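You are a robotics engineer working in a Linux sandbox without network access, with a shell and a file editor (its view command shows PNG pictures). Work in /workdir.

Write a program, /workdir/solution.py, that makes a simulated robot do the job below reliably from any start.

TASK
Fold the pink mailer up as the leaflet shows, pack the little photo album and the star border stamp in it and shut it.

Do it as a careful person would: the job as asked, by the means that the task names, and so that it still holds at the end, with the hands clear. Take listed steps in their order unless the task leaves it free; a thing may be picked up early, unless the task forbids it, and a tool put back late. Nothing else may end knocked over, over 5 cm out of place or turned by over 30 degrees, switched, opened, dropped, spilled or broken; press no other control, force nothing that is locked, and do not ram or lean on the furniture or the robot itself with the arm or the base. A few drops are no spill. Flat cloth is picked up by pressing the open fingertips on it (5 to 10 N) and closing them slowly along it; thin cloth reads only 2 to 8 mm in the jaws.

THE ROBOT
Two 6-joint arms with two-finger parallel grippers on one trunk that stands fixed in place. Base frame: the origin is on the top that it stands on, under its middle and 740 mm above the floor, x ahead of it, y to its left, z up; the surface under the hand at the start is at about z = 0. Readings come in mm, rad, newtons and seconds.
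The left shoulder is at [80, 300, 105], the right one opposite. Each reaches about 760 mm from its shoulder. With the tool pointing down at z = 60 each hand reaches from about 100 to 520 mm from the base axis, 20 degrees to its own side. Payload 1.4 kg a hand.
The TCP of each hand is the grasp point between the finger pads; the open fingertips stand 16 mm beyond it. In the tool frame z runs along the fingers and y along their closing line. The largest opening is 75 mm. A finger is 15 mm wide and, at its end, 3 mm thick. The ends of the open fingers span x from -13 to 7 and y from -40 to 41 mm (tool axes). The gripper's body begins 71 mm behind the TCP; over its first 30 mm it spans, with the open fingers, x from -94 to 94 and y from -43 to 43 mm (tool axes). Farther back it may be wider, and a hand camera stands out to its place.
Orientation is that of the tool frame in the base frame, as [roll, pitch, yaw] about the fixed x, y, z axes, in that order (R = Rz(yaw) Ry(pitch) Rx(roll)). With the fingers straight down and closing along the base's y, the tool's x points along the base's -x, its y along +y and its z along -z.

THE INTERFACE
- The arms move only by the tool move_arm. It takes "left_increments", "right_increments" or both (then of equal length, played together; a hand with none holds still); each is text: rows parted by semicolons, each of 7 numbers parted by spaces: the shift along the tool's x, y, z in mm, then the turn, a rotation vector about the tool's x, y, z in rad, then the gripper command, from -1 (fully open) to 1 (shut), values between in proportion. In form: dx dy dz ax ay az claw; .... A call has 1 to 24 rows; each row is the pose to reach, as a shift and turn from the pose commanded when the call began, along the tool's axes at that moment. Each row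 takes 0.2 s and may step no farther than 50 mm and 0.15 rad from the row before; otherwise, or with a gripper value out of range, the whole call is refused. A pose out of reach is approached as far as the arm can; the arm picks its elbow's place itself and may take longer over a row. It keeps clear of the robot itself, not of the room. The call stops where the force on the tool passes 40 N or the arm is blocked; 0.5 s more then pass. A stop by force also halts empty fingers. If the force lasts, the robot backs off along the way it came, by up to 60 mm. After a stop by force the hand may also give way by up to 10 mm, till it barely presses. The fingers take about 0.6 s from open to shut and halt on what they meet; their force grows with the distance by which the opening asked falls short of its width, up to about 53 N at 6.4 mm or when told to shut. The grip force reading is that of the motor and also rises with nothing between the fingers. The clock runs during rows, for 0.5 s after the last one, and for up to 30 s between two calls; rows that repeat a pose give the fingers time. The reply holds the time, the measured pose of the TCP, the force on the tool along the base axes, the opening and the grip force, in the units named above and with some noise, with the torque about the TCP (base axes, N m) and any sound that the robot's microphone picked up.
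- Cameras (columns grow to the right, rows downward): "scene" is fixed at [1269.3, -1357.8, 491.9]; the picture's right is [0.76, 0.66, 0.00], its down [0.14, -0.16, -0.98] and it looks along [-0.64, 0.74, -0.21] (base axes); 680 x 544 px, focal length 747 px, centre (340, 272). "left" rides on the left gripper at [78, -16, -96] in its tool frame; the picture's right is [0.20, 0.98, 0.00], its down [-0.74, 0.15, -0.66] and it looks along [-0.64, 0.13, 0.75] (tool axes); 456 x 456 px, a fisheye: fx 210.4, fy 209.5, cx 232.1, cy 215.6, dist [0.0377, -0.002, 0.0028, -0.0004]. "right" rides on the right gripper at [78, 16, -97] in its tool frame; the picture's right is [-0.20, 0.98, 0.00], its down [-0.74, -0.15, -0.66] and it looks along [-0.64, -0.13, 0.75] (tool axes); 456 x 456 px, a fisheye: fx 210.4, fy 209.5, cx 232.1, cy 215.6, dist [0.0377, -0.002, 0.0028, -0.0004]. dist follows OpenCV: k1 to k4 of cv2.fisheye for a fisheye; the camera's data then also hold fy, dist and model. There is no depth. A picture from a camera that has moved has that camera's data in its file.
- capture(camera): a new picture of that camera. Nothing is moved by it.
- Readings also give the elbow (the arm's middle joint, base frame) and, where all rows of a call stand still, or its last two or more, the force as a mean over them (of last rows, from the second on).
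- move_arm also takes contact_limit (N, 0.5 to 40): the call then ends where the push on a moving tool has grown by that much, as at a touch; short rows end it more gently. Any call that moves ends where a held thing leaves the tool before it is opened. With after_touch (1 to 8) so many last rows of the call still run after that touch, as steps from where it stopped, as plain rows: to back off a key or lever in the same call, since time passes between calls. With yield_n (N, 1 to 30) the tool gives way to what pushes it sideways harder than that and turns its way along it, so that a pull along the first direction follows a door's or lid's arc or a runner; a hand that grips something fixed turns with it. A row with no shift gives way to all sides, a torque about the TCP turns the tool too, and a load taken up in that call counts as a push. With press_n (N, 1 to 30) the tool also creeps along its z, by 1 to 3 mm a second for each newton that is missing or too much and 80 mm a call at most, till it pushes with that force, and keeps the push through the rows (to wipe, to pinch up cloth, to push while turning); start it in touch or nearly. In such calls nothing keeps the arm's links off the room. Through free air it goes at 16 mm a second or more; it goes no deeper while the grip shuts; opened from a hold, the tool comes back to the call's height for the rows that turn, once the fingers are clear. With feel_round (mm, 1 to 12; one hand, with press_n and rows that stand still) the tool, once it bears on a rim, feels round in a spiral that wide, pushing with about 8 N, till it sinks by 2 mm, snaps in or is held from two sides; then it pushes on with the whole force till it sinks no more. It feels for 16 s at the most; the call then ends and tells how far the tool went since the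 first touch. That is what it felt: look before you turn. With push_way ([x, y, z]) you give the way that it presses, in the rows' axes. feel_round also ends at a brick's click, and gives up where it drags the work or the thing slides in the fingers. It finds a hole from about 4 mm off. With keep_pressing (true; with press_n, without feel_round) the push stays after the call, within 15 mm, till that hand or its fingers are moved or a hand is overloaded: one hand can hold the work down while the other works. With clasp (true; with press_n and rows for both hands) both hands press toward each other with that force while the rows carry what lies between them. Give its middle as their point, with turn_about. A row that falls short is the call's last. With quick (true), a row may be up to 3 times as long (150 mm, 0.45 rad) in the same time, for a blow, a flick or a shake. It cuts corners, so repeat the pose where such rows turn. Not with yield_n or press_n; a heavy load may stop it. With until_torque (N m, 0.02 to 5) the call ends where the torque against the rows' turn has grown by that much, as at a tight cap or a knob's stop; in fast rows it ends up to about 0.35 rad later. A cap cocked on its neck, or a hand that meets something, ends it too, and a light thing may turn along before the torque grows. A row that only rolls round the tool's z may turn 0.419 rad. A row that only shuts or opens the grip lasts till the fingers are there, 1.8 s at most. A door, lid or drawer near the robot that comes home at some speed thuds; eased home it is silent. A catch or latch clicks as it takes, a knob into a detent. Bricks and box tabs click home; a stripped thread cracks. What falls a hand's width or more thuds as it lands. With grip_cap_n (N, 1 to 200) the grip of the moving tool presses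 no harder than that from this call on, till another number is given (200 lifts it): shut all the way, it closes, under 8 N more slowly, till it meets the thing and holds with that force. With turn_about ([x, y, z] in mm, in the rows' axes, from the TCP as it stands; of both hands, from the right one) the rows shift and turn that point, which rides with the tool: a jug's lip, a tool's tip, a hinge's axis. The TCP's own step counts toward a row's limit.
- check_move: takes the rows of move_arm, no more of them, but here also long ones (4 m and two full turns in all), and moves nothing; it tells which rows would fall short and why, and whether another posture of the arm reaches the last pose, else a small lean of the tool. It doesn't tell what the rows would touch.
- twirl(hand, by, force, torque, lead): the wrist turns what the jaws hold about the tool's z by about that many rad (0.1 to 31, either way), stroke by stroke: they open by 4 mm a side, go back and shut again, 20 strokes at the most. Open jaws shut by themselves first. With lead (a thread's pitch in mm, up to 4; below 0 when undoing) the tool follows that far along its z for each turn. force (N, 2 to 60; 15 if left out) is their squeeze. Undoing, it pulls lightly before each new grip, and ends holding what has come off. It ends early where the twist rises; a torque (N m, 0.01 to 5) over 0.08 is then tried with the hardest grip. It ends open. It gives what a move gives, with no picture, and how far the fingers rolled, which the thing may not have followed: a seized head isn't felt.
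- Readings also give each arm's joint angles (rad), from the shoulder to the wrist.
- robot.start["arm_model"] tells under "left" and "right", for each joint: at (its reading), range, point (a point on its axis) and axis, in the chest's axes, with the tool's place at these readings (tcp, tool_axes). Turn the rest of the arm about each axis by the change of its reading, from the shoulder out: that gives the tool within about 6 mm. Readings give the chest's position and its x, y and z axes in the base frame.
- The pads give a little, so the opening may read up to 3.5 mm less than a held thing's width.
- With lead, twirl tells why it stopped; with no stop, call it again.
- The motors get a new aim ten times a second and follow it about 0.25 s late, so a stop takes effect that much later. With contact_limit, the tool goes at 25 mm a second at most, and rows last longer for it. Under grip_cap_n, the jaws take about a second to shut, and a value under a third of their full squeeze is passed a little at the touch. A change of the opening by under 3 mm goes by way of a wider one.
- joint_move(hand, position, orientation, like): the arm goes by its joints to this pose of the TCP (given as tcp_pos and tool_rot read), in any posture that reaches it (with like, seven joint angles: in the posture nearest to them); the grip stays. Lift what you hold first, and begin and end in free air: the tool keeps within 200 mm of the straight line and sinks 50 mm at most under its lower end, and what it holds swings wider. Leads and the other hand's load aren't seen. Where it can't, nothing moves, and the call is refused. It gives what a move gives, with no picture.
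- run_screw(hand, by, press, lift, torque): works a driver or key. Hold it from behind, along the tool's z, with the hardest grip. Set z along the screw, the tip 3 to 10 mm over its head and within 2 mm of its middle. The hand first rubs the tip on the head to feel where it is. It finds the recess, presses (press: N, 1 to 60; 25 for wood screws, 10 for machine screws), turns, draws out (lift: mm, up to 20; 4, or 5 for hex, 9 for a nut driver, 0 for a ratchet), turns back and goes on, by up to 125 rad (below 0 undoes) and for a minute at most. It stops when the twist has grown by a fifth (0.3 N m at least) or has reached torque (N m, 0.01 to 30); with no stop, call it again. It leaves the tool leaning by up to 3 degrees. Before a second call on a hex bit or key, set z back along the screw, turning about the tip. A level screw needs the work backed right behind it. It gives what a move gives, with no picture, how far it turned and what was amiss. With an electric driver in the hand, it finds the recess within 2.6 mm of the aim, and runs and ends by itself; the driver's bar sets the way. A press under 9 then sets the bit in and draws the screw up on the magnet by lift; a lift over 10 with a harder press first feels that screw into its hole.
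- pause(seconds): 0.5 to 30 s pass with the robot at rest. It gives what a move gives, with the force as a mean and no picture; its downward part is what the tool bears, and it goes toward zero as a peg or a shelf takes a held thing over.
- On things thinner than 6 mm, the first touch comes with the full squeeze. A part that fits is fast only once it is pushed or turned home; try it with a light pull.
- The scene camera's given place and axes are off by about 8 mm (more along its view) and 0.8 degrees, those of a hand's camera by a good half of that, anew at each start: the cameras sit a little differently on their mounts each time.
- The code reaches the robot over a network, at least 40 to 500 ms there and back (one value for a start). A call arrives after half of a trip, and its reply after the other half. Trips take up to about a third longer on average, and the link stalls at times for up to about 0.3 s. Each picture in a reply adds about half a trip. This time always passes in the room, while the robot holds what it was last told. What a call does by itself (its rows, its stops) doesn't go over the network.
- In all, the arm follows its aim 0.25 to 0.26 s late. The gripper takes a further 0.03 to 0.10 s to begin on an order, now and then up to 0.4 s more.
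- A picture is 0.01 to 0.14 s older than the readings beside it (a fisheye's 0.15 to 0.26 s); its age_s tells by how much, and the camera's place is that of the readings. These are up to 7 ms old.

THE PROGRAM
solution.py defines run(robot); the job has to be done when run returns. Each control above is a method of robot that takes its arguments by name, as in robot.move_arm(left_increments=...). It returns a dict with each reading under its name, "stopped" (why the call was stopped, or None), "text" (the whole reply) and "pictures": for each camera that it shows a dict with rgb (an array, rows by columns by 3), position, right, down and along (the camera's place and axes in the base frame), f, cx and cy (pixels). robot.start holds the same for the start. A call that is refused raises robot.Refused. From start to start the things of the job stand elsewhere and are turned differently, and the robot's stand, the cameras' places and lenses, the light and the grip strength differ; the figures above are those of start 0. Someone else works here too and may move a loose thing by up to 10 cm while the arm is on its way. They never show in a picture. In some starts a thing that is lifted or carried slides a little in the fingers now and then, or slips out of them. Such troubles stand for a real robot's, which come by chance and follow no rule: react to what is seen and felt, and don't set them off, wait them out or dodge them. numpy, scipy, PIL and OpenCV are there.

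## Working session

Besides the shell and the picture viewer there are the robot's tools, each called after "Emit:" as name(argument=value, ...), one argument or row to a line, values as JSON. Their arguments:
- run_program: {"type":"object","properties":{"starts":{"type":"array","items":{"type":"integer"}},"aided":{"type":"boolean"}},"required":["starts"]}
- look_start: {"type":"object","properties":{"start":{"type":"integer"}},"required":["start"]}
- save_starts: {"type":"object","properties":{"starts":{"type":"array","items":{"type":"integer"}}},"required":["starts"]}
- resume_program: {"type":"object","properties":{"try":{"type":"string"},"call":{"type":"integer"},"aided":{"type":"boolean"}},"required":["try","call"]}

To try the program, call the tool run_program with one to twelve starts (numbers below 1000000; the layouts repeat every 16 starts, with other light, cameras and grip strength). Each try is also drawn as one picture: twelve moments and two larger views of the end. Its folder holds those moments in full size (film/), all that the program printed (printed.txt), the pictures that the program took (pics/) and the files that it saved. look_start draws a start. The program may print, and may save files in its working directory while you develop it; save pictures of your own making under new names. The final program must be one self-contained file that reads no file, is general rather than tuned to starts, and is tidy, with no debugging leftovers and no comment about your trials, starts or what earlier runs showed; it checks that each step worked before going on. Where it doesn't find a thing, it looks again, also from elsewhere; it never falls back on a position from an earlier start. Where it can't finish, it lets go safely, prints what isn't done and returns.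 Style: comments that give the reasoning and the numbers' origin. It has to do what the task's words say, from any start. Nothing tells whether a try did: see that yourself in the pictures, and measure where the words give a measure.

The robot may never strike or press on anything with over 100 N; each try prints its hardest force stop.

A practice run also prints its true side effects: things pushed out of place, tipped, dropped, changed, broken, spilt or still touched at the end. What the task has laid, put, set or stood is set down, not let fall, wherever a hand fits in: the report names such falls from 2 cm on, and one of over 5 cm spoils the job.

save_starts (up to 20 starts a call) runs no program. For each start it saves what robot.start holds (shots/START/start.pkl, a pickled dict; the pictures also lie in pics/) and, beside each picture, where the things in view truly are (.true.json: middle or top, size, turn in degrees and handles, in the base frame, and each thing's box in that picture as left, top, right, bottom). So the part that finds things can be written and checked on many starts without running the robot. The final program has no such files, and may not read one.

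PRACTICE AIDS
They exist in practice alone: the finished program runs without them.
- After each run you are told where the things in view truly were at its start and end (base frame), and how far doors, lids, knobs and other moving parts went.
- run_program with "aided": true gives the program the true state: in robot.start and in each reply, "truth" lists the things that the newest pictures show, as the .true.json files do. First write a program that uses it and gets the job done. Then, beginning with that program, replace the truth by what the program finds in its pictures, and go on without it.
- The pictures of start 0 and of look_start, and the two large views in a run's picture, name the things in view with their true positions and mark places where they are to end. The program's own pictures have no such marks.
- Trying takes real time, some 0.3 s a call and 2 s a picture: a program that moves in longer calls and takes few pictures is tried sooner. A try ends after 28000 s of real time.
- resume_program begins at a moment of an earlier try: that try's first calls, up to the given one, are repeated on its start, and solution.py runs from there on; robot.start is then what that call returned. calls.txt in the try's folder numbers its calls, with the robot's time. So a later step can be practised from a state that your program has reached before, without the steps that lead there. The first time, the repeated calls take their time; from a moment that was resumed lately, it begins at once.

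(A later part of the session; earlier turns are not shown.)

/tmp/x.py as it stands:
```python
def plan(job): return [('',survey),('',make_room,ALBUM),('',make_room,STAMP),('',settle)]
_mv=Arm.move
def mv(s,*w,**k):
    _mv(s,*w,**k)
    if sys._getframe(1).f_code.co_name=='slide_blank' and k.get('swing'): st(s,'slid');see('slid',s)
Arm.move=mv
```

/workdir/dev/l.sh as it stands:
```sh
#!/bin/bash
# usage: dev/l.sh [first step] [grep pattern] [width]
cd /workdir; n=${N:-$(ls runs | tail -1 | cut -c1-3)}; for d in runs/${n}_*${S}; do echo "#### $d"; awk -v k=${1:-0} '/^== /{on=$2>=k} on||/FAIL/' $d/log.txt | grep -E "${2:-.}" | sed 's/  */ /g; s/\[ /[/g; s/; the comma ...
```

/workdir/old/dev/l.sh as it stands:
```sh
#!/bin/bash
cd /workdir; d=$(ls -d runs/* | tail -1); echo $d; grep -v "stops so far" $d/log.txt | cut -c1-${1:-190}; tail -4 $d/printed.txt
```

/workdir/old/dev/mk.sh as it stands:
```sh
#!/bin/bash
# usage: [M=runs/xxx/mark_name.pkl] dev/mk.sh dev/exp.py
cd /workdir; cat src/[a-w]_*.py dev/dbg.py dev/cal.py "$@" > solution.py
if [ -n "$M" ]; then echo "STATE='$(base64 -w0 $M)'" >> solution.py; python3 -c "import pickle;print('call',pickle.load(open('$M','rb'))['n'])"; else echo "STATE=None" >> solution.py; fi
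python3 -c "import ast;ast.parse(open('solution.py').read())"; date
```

Emit:
run_program(
  starts=[0,5,10,9],
  aided=true,
)

```text
start 0: the program ran to its end; ended at 641 s after 291 calls; force stops 0; side effects: none; picture: runs/051_start0/film.png
truly, at the start (base frame, mm): pink mailer middle [248.0, -33.0, 2.0], turned 71.0 degrees; little photo album middle [157.0, -425.0, 10.0], turned -87.0 degrees; pink mailer inside top [244.0, -32.0, 3.0], turned 71.0 degrees; star border stamp middle [177.0, 250.0, 11.0], turned 84.0 degrees; pink mailer right inner wall middle [310.0, 146.0, 2.0], turned to 0.0 degrees (shut 90.0, open 0.0); pink mailer right wall top middle [298.0, 113.0, 2.0], turned to 0.0 degrees (shut 90.0, open 0.0); pink mailer right outer wall middle [287.0, 80.0, 2.0], turned to -0.0 degrees (shut 90.0, open 0.0); pink mailer right front ear middle [366.0, 42.0, 2.0], turned to -0.0 degrees (shut 90.0, open 0.0); pink mailer right back ear middle [202.0, 99.0, 2.0], turned to 0.0 degrees (shut 90.0, open 0.0); pink mailer right lid wing middle [115.0, 119.0, 2.0], turned to 0.0 degrees (shut 90.0, open 0.0); pink mailer left inner wall middle [186.0, -212.0, 2.0], turned to 0.0 degrees (shut 90.0, open 0.0); folded cream baby top middle [-149.0, -787.0, 34.0], turned 91.0 degrees; folded blue baby top middle [-154.0, -788.0, 14.0], turned 89.0 degrees; pink mailer front wall middle [331.0, -62.0, 2.0], turned to 0.0 degrees (shut 90.0, open 0.0); cream keepsake tray middle [-152.0, -790.0, 13.0], turned 90.0 degrees; pink mailer left wall top middle [197.0, -179.0, 2.0], turned to 0.0 degrees (shut 90.0, open 0.0)
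truly, at the end (base frame, mm): pink mailer middle [281.0, -1.0, 2.0], turned 88.0 degrees; little photo album middle [157.0, -425.0, 10.0], turned -87.0 degrees; pink mailer inside top [277.0, -1.0, 3.0], turned 88.0 degrees; star border stamp middle [249.0, 291.0, 11.0], turned 180.0 degrees; pink mailer left wall top middle [278.0, -87.0, 65.0], turned to 89.4 degrees (shut 90.0, open 0.0); pink mailer left lid wing middle [216.0, -99.0, 120.0], turned to 0.7 degrees (shut 90.0, open 0.0); pink mailer left inner wall middle [278.0, -83.0, 34.0], turned to 90.0 degrees (shut 90.0, open 0.0); pink mailer left outer wall middle [278.0, -90.0, 33.0], turned to 89.5 degrees (shut 90.0, open 0.0); pink mailer left front ear middle [311.0, -88.0, 33.0], turned to 89.5 degrees (shut 90.0, open 0.0); pink mailer left back ear middle [245.0, -85.0, 33.0], turned to 89.5 degrees (shut 90.0, open 0.0); pink mailer lid middle [219.0, 1.0, 119.0], turned to 0.0 degrees (shut 90.0, open 0.0); pink mailer tuck flap middle [215.0, 1.0, 202.0], turned to 0.0 degrees (shut 90.0, open 0.0); pink mailer front wall middle [339.0, -3.0, 33.0], turned to 87.4 degrees (shut 90.0, open 0.0); pink mailer right inner wall middle [288.0, 188.0, 4.0], turned to 1.0 degrees (shut 90.0, open 0.0); pink mailer back wall middle [223.0, 1.0, 33.0], turned to 87.3 degrees (shut 90.0, open 0.0); pink mailer right lid wing middle [222.0, 101.0, 120.0], turned to 0.2 degrees (shut 90.0, open 0.0)
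truly, parts that move: pink mailer right inner wall turns from 90 (shut) to 0 (open) degrees: 0 at the start, -0.1 to 1.1 on the way, 1 at the end; pink mailer right wall top turns from 90 (shut) to 0 (open) degrees: 0 at the start, -0.4 to 1.4 on the way, 1.1 at the end; pink mailer right outer wall turns from 90 (shut) to 0 (open) degrees: -0 at the start, -1.7 to 2.4 on the way, 0.6 at the end; pink mailer right front ear turns from 90 (shut) to 0 (open) degrees: -0 at the start, -0 to 0.3 on the way, 0.1 at the end; pink mailer right back ear turns from 90 (shut) to 0 (open) degrees: 0 at the start, -42.7 to 0.4 on the way, -21.4 at the end; pink mailer right lid wing turns from 90 (shut) to 0 (open) degrees: 0 at the start, 0 to 0.2 on the way, 0.2 at the end; pink mailer left inner wall turns from 90 (shut) to 0 (open) degrees: 0 at the start, 0 to 107.9 on the way, 90 at the end; pink mailer front wall turns from 90 (shut) to 0 (open) degrees: 0 at the start, -5.6 to 108.6 on the way, 87.4 at the end

start 5: the program ran to its end; ended at 506 s after 268 calls; force stops 0; side effects: none; picture: runs/051_start5/film.png
truly, at the start (base frame, mm): pink mailer middle [170.0, 29.0, 2.0], turned 101.0 degrees; little photo album middle [253.0, -409.0, 10.0], turned 131.0 degrees; pink mailer inside top [167.0, 28.0, 3.0], turned 101.0 degrees; star border stamp middle [274.0, 353.0, 11.0], turned -29.0 degrees; pink mailer right front ear middle [235.0, 153.0, 2.0], turned to -0.0 degrees (shut 90.0, open 0.0); pink mailer right inner wall middle [135.0, 215.0, 2.0], turned to 0.0 degrees (shut 90.0, open 0.0); pink mailer right wall top middle [141.0, 181.0, 2.0], turned to 0.0 degrees (shut 90.0, open 0.0); pink mailer front wall middle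 [257.0, 45.0, 2.0], turned to 0.0 degrees (shut 90.0, open 0.0); pink mailer right outer wall middle [148.0, 147.0, 2.0], turned to -0.0 degrees (shut 90.0, open 0.0); pink mailer left inner wall middle [206.0, -157.0, 2.0], turned to 0.0 degrees (shut 90.0, open 0.0); pink mailer left wall top middle [200.0, -123.0, 2.0], turned to 0.0 degrees (shut 90.0, open 0.0); pink mailer right back ear middle [65.0, 121.0, 2.0], turned to 0.0 degrees (shut 90.0, open 0.0); pink mailer left front ear middle [276.0, -63.0, 2.0], turned to -0.0 degrees (shut 90.0, open 0.0); pink mailer left outer wall middle [193.0, -89.0, 2.0], turned to -0.0 degrees (shut 90.0, open 0.0); pink mailer left back ear middle [106.0, -95.0, 2.0], turned to 0.0 degrees (shut 90.0, open 0.0); pink mailer back wall middle [84.0, 12.0, 2.0], turned to -0.0 degrees (shut 90.0, open 0.0)
truly, at the end (base frame, mm): pink mailer middle [298.0, -5.0, 2.0], turned 88.0 degrees; little photo album middle [253.0, -409.0, 10.0], turned 131.0 degrees; pink mailer inside top [294.0, -4.0, 3.0], turned 88.0 degrees; star border stamp middle [274.0, 353.0, 11.0], turned -29.0 degrees; pink mailer left wall top middle [295.0, -90.0, 65.0], turned to 84.1 degrees (shut 90.0, open 0.0); pink mailer left lid wing middle [233.0, -103.0, 120.0], turned to 1.3 degrees (shut 90.0, open 0.0); pink mailer left inner wall middle [295.0, -86.0, 34.0], turned to 95.2 degrees (shut 90.0, open 0.0); pink mailer left outer wall middle [295.0, -93.0, 33.0], turned to 89.6 degrees (shut 90.0, open 0.0); pink mailer left front ear middle [328.0, -91.0, 32.0], turned to 89.5 degrees (shut 90.0, open 0.0); pink mailer left back ear middle [262.0, -88.0, 33.0], turned to 89.5 degrees (shut 90.0, open 0.0); pink mailer lid middle [236.0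, -2.0, 119.0], turned to 0.6 degrees (shut 90.0, open 0.0); pink mailer tuck flap middle [233.0, -2.0, 202.0], turned to 0.0 degrees (shut 90.0, open 0.0); pink mailer front wall middle [356.0, -6.0, 33.0], turned to 88.3 degrees (shut 90.0, open 0.0); pink mailer right inner wall middle [304.0, 184.0, 4.0], turned to 0.9 degrees (shut 90.0, open 0.0); pink mailer back wall middle [240.0, -3.0, 33.0], turned to 87.0 degrees (shut 90.0, open 0.0); pink mailer right lid wing middle [239.0, 98.0, 120.0], turned to 0.2 degrees (shut 90.0, open 0.0)
truly, parts that move: pink mailer right front ear turns from 90 (shut) to 0 (open) degrees: -0 at the start, -0 to 0.5 on the way, 0.3 at the end; pink mailer right inner wall turns from 90 (shut) to 0 (open) degrees: 0 at the start, 0 to 1 on the way, 0.9 at the end; pink mailer right wall top turns from 90 (shut) to 0 (open) degrees: 0 at the start, -0.2 to 1.3 on the way, 1.2 at the end; pink mailer front wall turns from 90 (shut) to 0 (open) degrees: 0 at the start, -5.6 to 108.3 on the way, 88.3 at the end; pink mailer right outer wall turns from 90 (shut) to 0 (open) degrees: -0 at the start, -0 to 2.4 on the way, 0.6 at the end; pink mailer left inner wall turns from 90 (shut) to 0 (open) degrees: 0 at the start, 0 to 107.7 on the way, 95.2 at the end; pink mailer left wall top turns from 90 (shut) to 0 (open) degrees: 0 at the start, -0.1 to 98.9 on the way, 84.1 at the end; pink mailer right back ear turns from 90 (shut) to 0 (open) degrees: 0 at the start, -27.8 to 0.3 on the way, -12.6 at the end

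start 10: the program ran to its end; ended at 108 s after 55 calls; force stops 0; side effects: none; picture: runs/051_start10/film.png
truly, at the start (base frame, mm): pink mailer middle [304.0, -202.0, 2.0], turned 99.0 degrees; little photo album middle [218.0, -629.0, 10.0], turned -162.0 degrees; pink mailer inside top [300.0, -203.0, 3.0], turned 99.0 degrees; star border stamp middle [324.0, 240.0, 11.0], turned 154.0 degrees; pink mailer left front ear middle [406.0, -298.0, 2.0], turned to -0.0 degrees (shut 90.0, open 0.0); pink mailer left outer wall middle [322.0, -321.0, 2.0], turned to -0.0 degrees (shut 90.0, open 0.0); pink mailer left wall top middle [327.0, -355.0, 2.0], turned to 0.0 degrees (shut 90.0, open 0.0); pink mailer front wall middle [390.0, -189.0, 2.0], turned to 0.0 degrees (shut 90.0, open 0.0); pink mailer left inner wall middle [332.0, -389.0, 2.0], turned to 0.0 degrees (shut 90.0, open 0.0); pink mailer left back ear middle [234.0, -324.0, 2.0], turned to 0.0 degrees (shut 90.0, open 0.0); pink mailer back wall middle [217.0, -215.0, 2.0], turned to -0.0 degrees (shut 90.0, open 0.0); pink mailer right front ear middle [373.0, -80.0, 2.0], turned to -0.0 degrees (shut 90.0, open 0.0); pink mailer right outer wall middle [286.0, -83.0, 2.0], turned to -0.0 degrees (shut 90.0, open 0.0); pink mailer left lid wing middle [146.0, -327.0, 2.0], turned to 0.0 degrees (shut 90.0, open 0.0); pink mailer right back ear middle [202.0, -106.0, 2.0], turned to 0.0 degrees (shut 90.0, open 0.0); pink mailer right wall top middle [281.0, -49.0, 2.0], turned to 0.0 degrees (shut 90.0, open 0.0)
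truly, at the end (base frame, mm): pink mailer middle [304.0, -202.0, 2.0], turned 99.0 degrees; little photo album middle [218.0, -629.0, 10.0], turned -162.0 degrees; pink mailer inside top [300.0, -203.0, 3.0], turned 99.0 degrees; star border stamp middle [367.0, 321.0, 11.0], turned 141.0 degrees; pink mailer back wall middle [217.0, -215.0, 2.0], turned to -0.0 degrees (shut 90.0, open 0.0); pink mailer left outer wall middle [322.0, -321.0, 2.0], turned to -0.0 degrees (shut 90.0, open 0.0); pink mailer left back ear middle [234.0, -324.0, 2.0], turned to 0.0 degrees (shut 90.0, open 0.0); pink mailer left wall top middle [327.0, -355.0, 2.0], turned to 0.0 degrees (shut 90.0, open 0.0); pink mailer front wall middle [390.0, -189.0, 2.0], turned to 0.0 degrees (shut 90.0, open 0.0); pink mailer left front ear middle [406.0, -298.0, 2.0], turned to -0.0 degrees (shut 90.0, open 0.0); pink mailer left inner wall middle [332.0, -389.0, 2.0], turned to 0.0 degrees (shut 90.0, open 0.0); pink mailer lid middle [131.0, -228.0, 2.0], turned to -0.0 degrees (shut 90.0, open 0.0); pink mailer right outer wall middle [286.0, -83.0, 2.0], turned to -0.0 degrees (shut 90.0, open 0.0); pink mailer left lid wing middle [146.0, -327.0, 2.0], turned to 0.0 degrees (shut 90.0, open 0.0); pink mailer right back ear middle [202.0, -106.0, 2.0], turned to 0.0 degrees (shut 90.0, open 0.0); pink mailer right front ear middle [373.0, -80.0, 2.0], turned to -0.0 degrees (shut 90.0, open 0.0)
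truly, parts that move: pink mailer left front ear turns from 90 (shut) to 0 (open) degrees: -0 at the start, -0 to -0 on the way, -0 at the end; pink mailer left outer wall turns from 90 (shut) to 0 (open) degrees: -0 at the start, -0 to -0 on the way, -0 at the end; pink mailer left wall top turns from 90 (shut) to 0 (open) degrees: 0 at the start, 0 to 0 on the way, 0 at the end; pink mailer front wall turns from 90 (shut) to 0 (open) degrees: 0 at the start, 0 to 0 on the way, 0 at the end; pink mailer left inner wall turns from 90 (shut) to 0 (open) degrees: 0 at the start, 0 to 0 on the way, 0 at the end; pink mailer left back ear turns from 90 (shut) to 0 (open) degrees: 0 at the start, 0 to 0 on the way, 0 at the end; pink mailer back wall turns from 90 (shut) to 0 (open) degrees: -0 at the start, -0 to -0 on the way, -0 at the end; pink mailer right front ear turns from 90 (shut) to 0 (open) degrees: -0 at the start, -0 to -0 on the way, -0 at the end

start 9: the program ran to its end; ended at 590 s after 312 calls; force stops 0; side effects: none; picture: runs/051_start9/film.png
truly, at the start (base frame, mm): pink mailer middle [245.0, 202.0, 2.0], turned 128.0 degrees; little photo album middle [215.0, -214.0, 10.0], turned -5.0 degrees; pink mailer inside top [242.0, 199.0, 3.0], turned 128.0 degrees; star border stamp middle [284.0, 495.0, 11.0], turned -146.0 degrees; pink mailer right inner wall middle [129.0, 352.0, 2.0], turned to 0.0 degrees (shut 90.0, open 0.0); pink mailer right wall top middle [150.0, 325.0, 2.0], turned to 0.0 degrees (shut 90.0, open 0.0); pink mailer right front ear middle [246.0, 342.0, 2.0], turned to -0.0 degrees (shut 90.0, open 0.0); pink mailer right outer wall middle [172.0, 297.0, 2.0], turned to -0.0 degrees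 (shut 90.0, open 0.0); pink mailer right back ear middle [109.0, 236.0, 2.0], turned to 0.0 degrees (shut 90.0, open 0.0); pink mailer front wall middle [314.0, 255.0, 2.0], turned to 0.0 degrees (shut 90.0, open 0.0); pink mailer left inner wall middle [360.0, 52.0, 2.0], turned to 0.0 degrees (shut 90.0, open 0.0); pink mailer left wall top middle [339.0, 79.0, 2.0], turned to 0.0 degrees (shut 90.0, open 0.0); pink mailer right lid wing middle [45.0, 175.0, 2.0], turned to 0.0 degrees (shut 90.0, open 0.0); pink mailer left lid wing middle [167.0, 16.0, 2.0], turned to 0.0 degrees (shut 90.0, open 0.0); pink mailer left back ear middle [243.0, 62.0, 2.0], turned to 0.0 degrees (shut 90.0, open 0.0); pink mailer back wall middle [175.0, 148.0, 2.0], turned to -0.0 degrees (shut 90.0, open 0.0)
truly, at the end (base frame, mm): pink mailer middle [275.0, 1.0, 2.0], turned 88.0 degrees; little photo album middle [245.0, -299.0, 10.0], turned -1.0 degrees; pink mailer inside top [271.0, 1.0, 3.0], turned 88.0 degrees; star border stamp middle [284.0, 495.0, 11.0], turned -146.0 degrees; pink mailer left wall top middle [272.0, -84.0, 65.0], turned to 86.2 degrees (shut 90.0, open 0.0); pink mailer left lid wing middle [209.0, -96.0, 120.0], turned to 0.5 degrees (shut 90.0, open 0.0); pink mailer left front ear middle [304.0, -85.0, 33.0], turned to 89.5 degrees (shut 90.0, open 0.0); pink mailer left inner wall middle [272.0, -80.0, 34.0], turned to 93.1 degrees (shut 90.0, open 0.0); pink mailer left outer wall middle [271.0, -87.0, 33.0], turned to 89.5 degrees (shut 90.0, open 0.0); pink mailer left back ear middle [239.0, -82.0, 33.0], turned to 89.5 degrees (shut 90.0, open 0.0); pink mailer lid middle [213.0, 4.0, 119.0], turned to 0.5 degrees (shut 90.0, open 0.0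); pink mailer tuck flap middle [210.0, 4.0, 202.0], turned to 0.0 degrees (shut 90.0, open 0.0); pink mailer front wall middle [333.0, -1.0, 33.0], turned to 87.5 degrees (shut 90.0, open 0.0); pink mailer right inner wall middle [282.0, 190.0, 4.0], turned to 0.7 degrees (shut 90.0, open 0.0); pink mailer right lid wing middle [217.0, 104.0, 120.0], turned to 0.3 degrees (shut 90.0, open 0.0); pink mailer back wall middle [217.0, 4.0, 33.0], turned to 87.2 degrees (shut 90.0, open 0.0)
truly, parts that move: pink mailer right inner wall turns from 90 (shut) to 0 (open) degrees: 0 at the start, 0 to 0.7 on the way, 0.7 at the end; pink mailer right wall top turns from 90 (shut) to 0 (open) degrees: 0 at the start, -0.5 to 0.9 on the way, 0.9 at the end; pink mailer right front ear turns from 90 (shut) to 0 (open) degrees: -0 at the start, -0 to 0.8 on the way, 0.6 at the end; pink mailer right outer wall turns from 90 (shut) to 0 (open) degrees: -0 at the start, -0.1 to 2.4 on the way, 0.8 at the end; pink mailer right back ear turns from 90 (shut) to 0 (open) degrees: 0 at the start, -48.8 to 0.4 on the way, -25 at the end; pink mailer front wall turns from 90 (shut) to 0 (open) degrees: 0 at the start, -5.9 to 108.3 on the way, 87.5 at the end; pink mailer left inner wall turns from 90 (shut) to 0 (open) degrees: 0 at the start, 0 to 110.3 on the way, 93.1 at the end; pink mailer left wall top turns from 90 (shut) to 0 (open) degrees: 0 at the start, 0 to 99 on the way, 86.2 at the end
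```

```bash
cd /workdir && S=t0 dev/l.sh 6; dev/l.sh 6 "fit|FAIL|END|end|heard"
```

```text
#### runs/051_start0
== 6 crease_back call 193 t=417
[195] fit l [310.4 2.2 1.4] s 0.81 n 339 B=69 F=59 be-=-0 be+=1 | d [-0.9 0.7 -0.3] B=68 F=59 be-=-0 be+=0
[197] crease_ba l [-9 195 73] e [-30 110 -57] F [1 -0 1] g70 [311 2 2] B=68 F=59 fe-=1
[199] bear_on l [-9 181 16] e [1 -14 -59] F [-0 0 1] g70 [311 2 2] 
 [203] felt 6.9 l [-10.6 181.4 5.8] err [-0.7 -0.6 2 ] F [1.9 2.6 9.9] gap 69.8
[205] bear_on l [-11 183 5] e [-1 1 1] F [3 2 18] g70 [311 2 2] 
[207] fit r [312.2 -1.5 1.6] s 0.85 n 343 B=69 F=59 be-=1 be+=1 | d [0.9 -3.1 -0.1] B=68 F=59 be-=-0 be+=0
[209] nudge_bac r [-106 111 107] e [-124 30 -23] F [1 1 1] g0 [311 2 2] B=79 L=1 w-=2
[211] crease_ba r [-24 44 39] e [83 -68 -71] F [-3 2 5] g0 [311 2 2] B=136 be-=-2 be+=-2
[213] crease_ba r [-12 46 28] e [14 0 -11] F [-10 3 22] g0 [317 3 4] B=146 be-=-20 be+=-20
[216] crease_ba r [-102 150 111] e [-78 88 98] F [-1 -1 -2] g0 [317 3 4] B=152 be-=-22 be+=-22
[221] fit r [319.1 0.5 3.6] s 0.79 n 333 B=91 F=60 be-=-22 be+=-30 | d [1.8 -2 -0.1] B=91 F=59 be-=-22 be+=-22
== 7 fold_ears right call 221 t=478
[224] fit l [318.2 3.9 3.4] s 0.67 n 358 B=91 F=59 | d [0.9 1.4 -0.3] B=91 F=59
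[231] fit r [282.2 -5 -0.6] s 0.78 n 361 B=87 F=89 be-=-22 fe-=2 | d [0.9 -2.5 -0.3] B=86 F=89 be-=-21 fe-=1
[242] fit r [284.4 -3.3 -1.2] s 0.80 n 375 B=85 F=90 be-=88 fe-=88 | d [0.1 -1.9 0.1] B=84 F=90 be-=88 fe-=89
== 8 fold_side right call 242 t=546
[244] fit r [284 -3 -1] s 0.80 n 374 B=85 F=90 in-=4 out-=-2 top-=-4 | d [-0.3 -1.5 0.3] B=84 F=90 in-=0 out-=0 top-=0
[246] lift_side r [10 242 8] e [-10 157 -122] F [-0 0 -0] g0 [284 -1 -1] B=84 F=90 be-=88 fe-=89
[248] lift_side l [55 67 38] e [8 -4 28] F [-0 0 -1] g2 [281 1 -1] tilt 9 F=82 in+=1 out+=2 top+=1
[250] lift_side r [10 206 8] e [0 -32 -1] F [-1 0 2] g0 [281 1 -1] tilt 9 
[252] lift_side l [54 64 17] e [-2 -0 -23] F [-0 3 9] g2 [281 1 -1] F=88 in-=4 out-=7 out+=1 top-=4
[254] lift_side r [1 225 119] e [-9 22 110] F [1 1 -2] g0 [281 1 -2] in-=1 top-=1
[257] fit r [281.1 -0.7 -1.4] s 0.74 n 367 B=85 F=88 in-=12 out-=22 top-=34 | d [-0.2 -1.3 0.9] B=84 F=88 in-=1 out-=23 top-=1
[259] nudge_bac r [-107 112 109] e [-131 25 -21] F [0 2 1] g0 [281 1 -1] B=91 out-=23
[261] fold_side r [-102 150 110] e [5 38 -1] F [0 -0 -1] g0 [281 1 -1] 
[264] fold_side r [0 238 48] e [-20 -1 -92] F [1 0 1] g0 [281 1 -1] 
[266] fold_side r [-0 95 109] e [-0 -140 59] F [-1 1 -1] g0 [281 3 -2] L=0 be-=89 in-=4 out-=82 top-=5
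[268] roll_over r [-5 73 41] e [-5 -20 -72] F [-2 1 2] g42 [281 3 -2] B=89 in-=53 out-=87 top-=81
 [269] stopped in row 5 (right hand): the held thing left the tool
[270] latch r [-6 75 39] e [-2 -2 -2] F [0 -2 1] g30 [281 3 -2] be-=90 fe-=90 in-=54 out-=90 top-=99
[272] latch r [-7 75 38] e [-2 -1 -1] F [2 -3 10] g27 [281 3 -2] in-=53
[274] latch r [-9 84 40] e [-2 3 4] F [-1 -2 4] g9 [279 2 -2] B=87 in-=108 top-=72
 [275] heard: click, click
[276] latch r [-9 83 39] e [-2 -5 1] F [5 -3 7] g12 [279 2 -2] in-=99 top-=81
[278] latch r [-7 77 38] e [-0 -11 0] F [2 -1 -0] g26 [279 2 -2] in-=98
[280] fold_side r [23 83 72] e [31 7 33] F [-0 0 0] g0 [279 2 -2] 
[282] fold_side r [31 82 63] e [6 -2 -7] F [-0 -0 19] g0 [279 2 -2] in-=90 top-=90
[284] fold_side r [40 114 87] e [-4 33 35] F [0 -0 -1] g0 [279 2 -2] 
[290] fit r [282.1 -2.9 -2.2] s 0.79 n 333 B=87 F=88 | d [0.9 -1.5 0.1] B=87 F=87
[291] END t=639 [281 -1 -2] B=87 F=87 be+=-21
{'album': (157.0, -425.0, 10.0, -87.0, 0), 'stamp': (249.0, 291.0, 11.0, 180.0, 0)}
#### runs/051_start0
[195] fit l [310.4 2.2 1.4] s 0.81 n 339 B=69 F=59 be-=-0 be+=1 | d [-0.9 0.7 -0.3] B=68 F=59 be-=-0 be+=0
[207] fit r [312.2 -1.5 1.6] s 0.85 n 343 B=69 F=59 be-=1 be+=1 | d [0.9 -3.1 -0.1] B=68 F=59 be-=-0 be+=0
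[221] fit r [319.1 0.5 3.6] s 0.79 n 333 B=91 F=60 be-=-22 be+=-30 | d [1.8 -2 -0.1] B=91 F=59 be-=-22 be+=-22
[224] fit l [318.2 3.9 3.4] s 0.67 n 358 B=91 F=59 | d [0.9 1.4 -0.3] B=91 F=59
[231] fit r [282.2 -5 -0.6] s 0.78 n 361 B=87 F=89 be-=-22 fe-=2 | d [0.9 -2.5 -0.3] B=86 F=89 be-=-21 fe-=1
[242] fit r [284.4 -3.3 -1.2] s 0.80 n 375 B=85 F=90 be-=88 fe-=88 | d [0.1 -1.9 0.1] B=84 F=90 be-=88 fe-=89
[244] fit r [284 -3 -1] s 0.80 n 374 B=85 F=90 in-=4 out-=-2 top-=-4 | d [-0.3 -1.5 0.3] B=84 F=90 in-=0 out-=0 top-=0
[257] fit r [281.1 -0.7 -1.4] s 0.74 n 367 B=85 F=88 in-=12 out-=22 top-=34 | d [-0.2 -1.3 0.9] B=84 F=88 in-=1 out-=23 top-=1
 [275] heard: click, click
[290] fit r [282.1 -2.9 -2.2] s 0.79 n 333 B=87 F=88 | d [0.9 -1.5 0.1] B=87 F=87
[291] END t=639 [281 -1 -2] B=87 F=87 be+=-21
#### runs/051_start10
FAIL Failed("the stamp isn't between the fingers") [('make_room', 1007), ('pick_up', 974), ('check_held', 981)]
#### runs/051_start5
[172] fit l [313.7 1.4 -1.9] s 0.83 n 338 B=69 F=59 be-=-1 be+=1 | d [2.5 2 -0.2] B=68 F=59 be-=0 be+=0
[185] fit r [313.3 -2 -2.1] s 0.79 n 328 B=69 F=59 be-=2 be+=-1 | d [2.1 -1.4 -0.4] B=68 F=59 be-=0 be+=0
[199] fit r [322.8 -0.3 0.8] s 0.72 n 361 B=88 F=59 be-=-13 be+=-30 | d [2.6 -0.7 -0.5] B=87 F=58 be-=-13 be+=-13
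[202] fit l [323.1 2.7 1 ] s 0.64 n 361 B=88 F=59 | d [2.9 2.3 -0.3] B=87 F=58
[209] fit r [255.7 5.6 -3.8] s -0.14 n 269 B=88 F=89 be-=38 fe-=2 | d [-24.4 10.2 -3.1] B=82 F=89 be-=-13 fe-=0
[211] fit r [282.2 -6.5 -0.6] s 0.59 n 288 B=82 F=89 be-=-14 fe-=1 | d [2.1 -1.9 0.1] B=82 F=89 be-=-13 fe-=0
[222] fit r [284.2 -4.3 -1.3] s 0.75 n 369 B=83 F=90 be-=88 fe-=88 | d [3.1 -0.7 0.4] B=83 F=90 be-=88 fe-=89
[224] fit r [283.5 -3.5 -1.1] s 0.73 n 369 B=83 F=90 in-=6 out-=-3 top-=-4 | d [2.3 0.1 0.6] B=83 F=90 in-=-0 out-=0 top-=0
[237] fit r [279.4 -1.4 -1.8] s 0.73 n 375 B=83 F=88 in-=9 out-=22 top-=-4 | d [2.3 -0.8 -0.1] B=82 F=88 in-=1 out-=23 top-=1
 [253] heard: click, click
[267] fit r [280.3 -1.7 -1.5] s 0.72 n 336 B=87 F=89 | d [3.2 -0.1 0.2] B=87 F=88
[268] END t=505 [298 -5 -2] B=87 F=88 be+=-13 in-=95 top-=84
#### runs/051_start9
[218] fit l [314.6 0.9 -1.7] s 0.79 n 328 B=69 F=59 be-=-1 be+=1 | d [-0.3 0.6 -0.5] B=68 F=59 be-=0 be+=0
[231] fit r [316.2 -2.4 -1.9] s 0.84 n 314 B=69 F=59 be-=1 be+=-1 | d [1.3 -2.7 -0.7] B=68 F=59 be-=0 be+=0
[245] fit r [318.8 -1 -0.8] s 0.70 n 358 B=93 F=58 be-=-26 be+=-30 | d [0.8 -1.3 -0.7] B=92 F=59 be-=-25 be+=-25
[248] fit l [318.3 1.4 -0.9] s 0.68 n 355 B=93 F=59 | d [0.4 1.1 -0.7] B=92 F=59
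[255] fit r [281.5 -1.7 -0.6] s 0.70 n 356 B=88 F=88 be-=-26 fe-=1 | d [1.6 -2.1 -0.4] B=87 F=89 be-=-25 fe-=0
[266] fit r [283.1 -0.5 -0.8] s 0.72 n 366 B=86 F=89 be-=87 fe-=87 | d [1.1 -1.8 -0.6] B=85 F=89 be-=87 fe-=88
[268] fit r [283.4 -0.6 -0.8] s 0.73 n 366 B=86 F=89 in-=-3 out-=-1 top-=-3 | d [1.4 -1.9 -0.6] B=85 F=89 in-=0 out-=0 top-=0
[281] fit r [279.8 3 -1 ] s 0.73 n 375 B=86 F=87 in-=11 out-=21 top-=-5 | d [0.9 -1.3 -0.9] B=85 F=87 in-=1 out-=22 top-=1
 [297] heard: click, click
[311] fit r [279.3 2.8 -1.8] s 0.72 n 333 B=87 F=87 | d [1.4 -1.5 -0.6] B=87 F=88
[312] END t=588 [275 1 -2] B=87 F=88 be+=-25 top-=86
```

```bash
cd /workdir && wc -l src/*.py dev/*.py dev/*.sh && cat dev/mk.sh dev/l.sh dev/x.py && N=051 S=t10 dev/l.sh 0 | tail -40
```

```text
   105 src/a_core.py
   199 src/b_robot.py
   151 src/c_flat.py
    39 src/d_box.py
    49 src/e_items.py
   175 src/f_fit.py
   106 src/g_job.py
    78 src/h_ready.py
   136 src/i_things.py
   149 src/j_walls.py
   127 src/k_sides.py
    96 src/l_lid.py
    63 src/w_run.py
    10 dev/an1.py
    20 dev/an2.py
    34 dev/an3.py
    41 dev/cal.py
    30 dev/data.py
    84 dev/dbg.py
    56 dev/dry.py
    25 dev/e1.py
    23 dev/e10.py
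    22 dev/e11.py
    20 dev/e12.py
    23 dev/e2.py
    15 dev/e3.py
    24 dev/e4.py
    32 dev/e5.py
    16 dev/e6.py
    15 dev/e7.py
    17 dev/e8.py
    31 dev/e9.py
     3 dev/ed.py
    72 dev/flatfit.py
    69 dev/geo.py
    35 dev/kin.py
    30 dev/kin2.py
    32 dev/kin3.py
    58 dev/lib0.py
    10 dev/mont.py
    17 dev/shape.py
   206 dev/st.py
    15 dev/stiff.py
    19 dev/tips.py
     1 dev/x.py
     3 dev/l.sh
     6 dev/mk.sh
     5 dev/r.sh
  2592 total
#!/bin/bash
# usage: [M=RUNNO_startN:k] [LAST=k] [RETRY=1] dev/mk.sh [extra files]
cd /workdir; cat src/[a-w]_*.py dev/dbg.py "$@" > solution.py
if [ -n "$M" ]; then F=$(ls runs/${M%:*}*/mark_${M#*:}.pkl | head -1); echo "STATE='$(base64 -w0 $F)'" >> solution.py; python3 -c "import pickle;print('$F call',pickle.load(open('$F','rb'))['n'])"; else echo "STATE=None" >> solution.py; fi
echo "LAST=${LAST:-99};RETRY=${RETRY:-0}" >> solution.py
python3 -c "import ast;ast.parse(open('solution.py').read())"; date
#!/bin/bash
# usage: dev/l.sh [first step] [grep pattern] [width]
cd /workdir; n=${N:-$(ls runs | tail -1 | cut -c1-3)}; for d in runs/${n}_*${S}; do echo "#### $d"; awk -v k=${1:-0} '/^== /{on=$2>=k} on||/FAIL/' $d/log.txt | grep -E "${2:-.}" | sed 's/  */ /g; s/\[ /[/g; s/; the commanded pose.*//; s/\. / /g; s/\.\]/]/g' | cut -c1-${3:-170}; grep -v "^$" $d/printed.txt | tail -4 | cut -c1-200; done
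D.trace='crease_back bear_on nudge_back lift_side fold_side roll_over latch'.split()
#### runs/051_start10
== 0 survey call 0 t=0
search [315 -200 9] 0.63 true [304 -202 9]
cal [308.2 -202.7 7.6] true [304 -202 9] n 10 miss [1 3 4 2 7 1 1 3 1 1] cam [-1.7 5.4 0.2] [6.1 4.1 -1.2]
== 1 make_room album call 31 t=65
[34] album 0.71 [217 -632 198] true (218.0, -629.0, 10.0, -162.0, 0)
== 2 make_room stamp call 36 t=81
[38] stamp 0.82 [327 242 334] true (324.0, 240.0, 11.0, 154.0, 0)
[41] stamp 0.77 [331 243 153] true (324.0, 240.0, 11.0, 154.0, 0)
[44] stamp 0.77 [331 244 153] true (324.0, 240.0, 11.0, 154.0, 0)
 [51] felt 0.5 l [74.8 443.8 -0.8] err [-0.4 -0.4 2.3] F [-0.6 0.3 9.8] gap 74.9
FAIL Failed("the stamp isn't between the fingers") [('make_room', 1007), ('pick_up', 974), ('check_held', 981)]
[55] end [304 -202 9] 
```

```bash
cd /workdir && cat src/a_core.py src/b_robot.py
```

```text
import re

import cv2
import numpy as np
from scipy.ndimage import map_coordinates
from scipy.optimize import least_squares
from scipy.spatial.transform import Rotation

HANDS = ("left", "right")
SIDE = {"left": 1, "right": -1}


class Failed(Exception):
    """A step did not work and trying again did not help."""


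# ---------------------------------------------------------------- geometry

def vec(*values):
    return np.array(values, float)


def turn(vector):
    """Rotation matrix of a rotation vector in rad."""
    return cv2.Rodrigues(np.asarray(vector, float))[0]


def turn_of(matrix):
    return Rotation.from_matrix(matrix).as_rotvec()


def rx(degrees):
    return turn([np.radians(degrees), 0, 0])


def ry(degrees):
    return turn([0, np.radians(degrees), 0])


def rz(degrees):
    return turn([0, 0, np.radians(degrees)])


def sin(degrees):
    return np.sin(np.radians(degrees))


def cos(degrees):
    return np.cos(np.radians(degrees))


def nearest_rotation(matrix):
    u, _, v = np.linalg.svd(matrix)
    return u @ v


DOWN = np.diag([-1.0, 1.0, -1.0])

# ---------------------------------------------------------------- the arms

# Link lengths in mm, measured between the joint axes of robot.start["arm_model"].
ARM_FOOT, SHOULDER_OUT, SHOULDER_UP = vec(60, 300, 0), 20.0, 105.0
UPPER_ARM, FOREARM, FOREARM_BEND, WRIST_LINK = 264.0, 252.3, 0.2402, 74.0
WRIST_TO_TCP = vec(44.2, 0, 166.3)
JOINT_LOW = vec(-2.583, -1.535, 0.035, -1.535, 0.035, -2.059)
JOINT_HIGH = vec(3.019, 2.059, 3.054, 1.535, 3.106, 2.059)
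# All poses below are those of the middle of the fingers' end, 16 mm beyond the TCP.
TCP_TO_TIP = vec(0, 0, 16)


def forward(side, q):
    """Fingertip position and tool axes at six joint angles."""
    plane = turn([0, 0, -side * q[0]])
    slopes = vec(q[1], q[1] + q[2] - FOREARM_BEND, q[1] + q[2] + q[3])
    lengths = vec(UPPER_ARM, FOREARM, WRIST_LINK)
    wrist = ARM_FOOT * (1, side, 1) + plane @ vec(
        SHOULDER_OUT + lengths @ np.sin(slopes), 0, SHOULDER_UP + lengths @ np.cos(slopes))
    axes = (plane @ turn([0, slopes[2] - np.pi, 0]) @ turn([side * (q[4] - np.pi / 2), 0, 0])
            @ turn([0, 0, side * q[5]]) @ DOWN)
    return wrist + axes @ (WRIST_TO_TCP + TCP_TO_TIP), axes


def inverse(side, tip, axes):
    """Joint angles, elbow up, for a fingertip pose; out of reach the arm is stretched."""
    wrist = tip - axes @ (WRIST_TO_TCP + TCP_TO_TIP) - ARM_FOOT * (1, side, 1)
    bearing = np.arctan2(wrist[1], wrist[0])
    local = turn([0, 0, -bearing]) @ axes @ DOWN
    pitch = np.arctan2(local[0, 2], local[2, 2]) + np.pi
    lean, roll = -np.arcsin(local[1, 2]), np.arctan2(local[1, 0], local[1, 1])
    out = np.hypot(*wrist[:2]) - SHOULDER_OUT - WRIST_LINK * np.sin(pitch)
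    up = wrist[2] - SHOULDER_UP - WRIST_LINK * np.cos(pitch)
    bend = np.arccos(np.clip((out ** 2 + up ** 2 - UPPER_ARM ** 2 - FOREARM ** 2)
                             / (2 * UPPER_ARM * FOREARM), -1, 1))
    shoulder = np.arctan2(out, up) - np.arctan2(FOREARM * np.sin(bend), UPPER_ARM + FOREARM * np.cos(bend))
    elbow = bend + FOREARM_BEND
    return vec(-side * bearing, shoulder, elbow, pitch - shoulder - elbow, np.pi / 2 + side * lean, side * roll)


def gravity_load(side, q):
    """Rough torque of the arm's weight on each joint in N m; the joints give in proportion."""
    def energy(a):
        slopes = vec(a[1], a[1] + a[2] - FOREARM_BEND, a[1] + a[2] + a[3])
        # Weight times lever of all that each link carries, for links of about 1 kg each.
        return vec(7.8, 4.7, 1.05) @ np.cos(slopes) + 0.5 * forward(side, a)[1][2, 2]
    return np.array([(energy(q) - energy(q + step)) / 1e-4 for step in 1e-4 * np.eye(6)])


# The hand cameras as the interface gives them: place from the fingertip, and right, down, along.
CAMERA_PLACE = {"left": vec(78, -16.3, -112.7), "right": vec(78, 16.3, -112.3)}
CAMERA_AXES = {hand: nearest_rotation(np.array([[side * 0.203, 0.979, 0], [-0.739, side * 0.153, -0.656],
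                                                [-0.643, side * 0.133, 0.754]]).T)
               for hand, side in SIDE.items()}
# A finger ends in a chisel edge from tool x = -6 (heel) to 7 (toe, on the camera's side).
TOE = vec(7, 0, 0)
WIDE = 75.0
# Joint stiffness in N m per rad, from the readings' torque against the lag behind the command.
STIFFNESS = vec(350, 400, 350, 14, 13.5, 10)


def pushing(side, tip, axes, force):
    """The pose to command so that the fingertip, held at this pose, pushes with this force."""
    q = inverse(side, tip, axes)
    torque = [(forward(side, q + step)[0] - forward(side, q - step)[0]) @ force / 0.2 for step in 1e-4 * np.eye(6)]
    return forward(side, q + torque / STIFFNESS)


class View:
    """A picture with its camera."""

    def __init__(self, picture, arm=None):
        self.lens, self.arm = picture, arm
        self.rgb = cv2.GaussianBlur(np.asarray(picture["rgb"], np.float32), (0, 0), 0.6)
        self.bright = self.rgb.mean(2)
        # Pink has more red than its green and blue call for; white, grey, wood and tan have not.
        self.pink = self.rgb @ np.float32([1, -1.7, 0.7])
        # Dark pixels are the robot's own parts or lie outside the picture, and so tell nothing.
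        lit = self.bright > 0.42 * np.percentile(self.bright, 95)
        self.votes = np.where(self.pink > 0.2 * self.bright + 3, 1.0, -1.0 * lit)
        self.place = np.array(picture["position"], float)
        self.axes = nearest_rotation(np.stack([picture[k] for k in ("right", "down", "along")], 1))
        if arm:
            axes = self.axes @ CAMERA_AXES[arm.name].T
            self.read = self.place - axes @ CAMERA_PLACE[arm.name], axes
            self.correct()

    def correct(self):
        tip, axes = self.arm.true_pose(*self.read)
        self.place, self.axes = tip + axes @ self.arm.camera_place, axes @ self.arm.camera_axes

    def pixels(self, points, shift=None):
        """Where points show; shift moves the camera by three angles (degrees) and three lengths."""
        place, axes = self.shifted(shift)
        x, y, z = np.moveaxis((points - place) @ axes, -1, 0)
        if self.arm:
            aside = np.hypot(x, y) + 1e-9
            scale = self.bent(np.arctan2(aside, z)) / aside
        else:
            scale = 1 / np.maximum(z, 1)
        lens = self.lens
        return np.stack([lens["cx"] + lens["f"] * scale * x, lens["cy"] + lens.get("fy", lens["f"]) * scale * y], -1)

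    def shifted(self, shift):
        if shift is None:
            return self.place, self.axes
        return self.place + shift[3:], turn(np.radians(shift[:3])) @ self.axes

    def bent(self, angle):
        return angle * np.polyval([*self.lens["dist"][::-1], 1], angle ** 2)

    def sample(self, layer, pixels):
        return map_coordinates(layer, [pixels[..., 1], pixels[..., 0]], order=1)


class Link:
    """The robot, its newest readings and the number of clicks that it has heard."""

    def __init__(self, robot):
        self.robot, self.readings, self.clicks = robot, dict(robot.start), 0

    def call(self, control, **arguments):
        try:
            reply = getattr(self.robot, control)(**arguments)
        except self.robot.Refused as refusal:
            raise Failed("the robot refused a move: %s" % refusal)
        self.readings.update(reply)
        self.clicks += "".join(re.findall("heard:.*", reply["text"])).count("click")
        return reply


class Arm:
    """Turns readings into true poses, and moves along true poses: (fingertip, tool axes, opening)."""

    def __init__(self, link, name):
        self.link, self.name, self.side = link, name, SIDE[name]
        self.set_errors(np.zeros(18))
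        # Rows count from the commanded pose, which is known exactly only after a joint move.
        self.sent, self.exact, self.opening = self.read(), False, np.clip(self.gap(), 0, WIDE)

    def set_errors(self, errors):
        """Joint offsets (degrees), give (degrees per N m), camera turn (degrees) and shift (mm)."""
        self.errors, self.offset, self.give = errors, np.radians(errors[:6]), np.radians(errors[6:12])
        self.camera_axes = turn(np.radians(errors[12:15])) @ CAMERA_AXES[self.name]
        self.camera_place = CAMERA_PLACE[self.name] + errors[15:18]

    def true_pose(self, tip, axes):
        q = inverse(self.side, tip, axes)
        return forward(self.side, q + self.offset + self.give * gravity_load(self.side, q))

    def command_for(self, tip, axes):
        q = inverse(self.side, tip, axes)
        q = q - self.offset - self.give * gravity_load(self.side, q)
        return forward(self.side, np.clip(q, JOINT_LOW + 0.02, JOINT_HIGH - 0.02))

    def reading(self, what):
        return self.link.readings[self.name + "_" + what]

    def read(self):
        axes = Rotation.from_euler("xyz", self.reading("tool_rot")).as_matrix()
        return vec(*self.reading("tcp_pos")) + axes @ TCP_TO_TIP, axes

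    def pose(self):
        return self.true_pose(*self.read())

    def aim(self):
        return self.true_pose(*self.sent)

    def gap(self):
        return self.reading("opening")

    def picture(self):
        return View(self.link.call("capture", camera=self.name)["pictures"][self.name], self)

    def move(self, *way, step=35.0, swing=0.13, rest=0, **options):
        """Go through the poses in rows of at most step mm and swing rad, then rest for so many rows."""
        way = [*way, *[way[-1]] * rest]
        while way:
            rows = self.rows(way, step, swing)
            way = rows[self.play(rows[:24], options):]

    def rows(self, way, step, swing):
        rows = [(*self.aim(), self.opening)]
        for end in way:
            tip, axes, opening = rows[-1]
            shift, twist, grip = end[0] - tip, turn_of(end[1] @ axes.T), end[2] - opening
            count = np.ceil(max(np.linalg.norm(shift) / step, np.linalg.norm(twist) / swing, abs(grip) / 25, 1) - 0.01)
            rows += [(tip + part * shift, turn(part * twist) @ axes, opening + part * grip)
                     for part in np.arange(1, count + 1) / count]
        return rows[1:]

    def increments(self, rows):
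        origin, frame = self.sent
        lines = []
        for tip, axes, opening in rows:
            tip, axes = self.command_for(tip, axes)
            row = *frame.T @ (tip - axes @ TCP_TO_TIP - origin) + TCP_TO_TIP, *turn_of(frame.T @ axes)
            lines.append(" ".join("%.5f" % value for value in (*row, np.clip(1 - 2 * opening / WIDE, -1, 1))))
        return {self.name + "_increments": "; ".join(lines)}

    def play(self, rows, options):
        """Send rows and tell how many of them are done."""
        reply = self.link.call("move_arm", **self.increments(rows), **options)
        if not reply["stopped"] and "out of reach" not in reply["text"]:
            self.sent, self.opening = self.command_for(*rows[-1][:2]), rows[-1][2]
            return len(rows)
        self.sent, self.exact = self.read(), False
        # Card that only brushes past both fingers counts as a held thing that has left them.
        brushed = re.search(r"stopped in row (\d+).*held thing left", reply["text"])
        if not brushed:
            raise Failed("the %s arm was stopped: %s" % (self.name, reply["stopped"] or "out of reach"))
        return max(1, int(brushed[1]) - 1)

    def arc(self, tip, axes, opening):
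        """A way to this pose on which the joints turn evenly, so that it leads round the arm's foot."""
        begin, end = inverse(self.side, *self.aim()), inverse(self.side, tip, axes)
        count = int(np.clip(abs(end - begin).max() / 0.2, 0, 20)) + 2
        poses = [forward(self.side, q) for q in np.linspace(begin, end, count)[:-1]] + [(tip, axes)]
        heights = np.linspace(poses[0][0][2], tip[2], count)
        return [(vec(*tip[:2], z), axes, opening) for (tip, axes), z in zip(poses, heights)][1:]

    def reaches(self, *way):
        return "every row is in reach" in self.link.call("check_move", **self.increments(way))["text"]

    def travel(self, tip, axes, opening):
        """Go to a pose in free air and come to rest there."""
        if np.linalg.norm(tip - self.aim()[0]) > 1:
            self.move(*self.arc(tip, axes, opening), step=44, swing=0.14, rest=2)
        if not self.exact:
            tip, axes = self.sent
            self.link.call("joint_move", hand=self.name, position=(tip - axes @ TCP_TO_TIP).tolist(),
                           orientation=Rotation.from_matrix(axes).as_euler("xyz").tolist())
            self.exact = True

    def feel_down(self, depth):
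        """Sink by up to this depth till the fingers bear on something, and tell the fingertip's height there."""
        tip, axes = self.aim()
        idle = self.reading("contact_force")[2]
        for sunk in np.arange(3, depth, 3):
            self.move((tip - (0, 0, sunk), axes, self.opening))
            force, height = self.reading("contact_force")[2] - idle, self.pose()[0][2]
            # Friction alone can read as such a force, but it doesn't hold the hand above its aim.
            if force > 6 and height > tip[2] - sunk + 1.5:
                # The links bend by 0.13 mm for each newton, which the motors don't read.
                return height + 0.13 * force
        raise Failed("the %s hand felt no table" % self.name)
```

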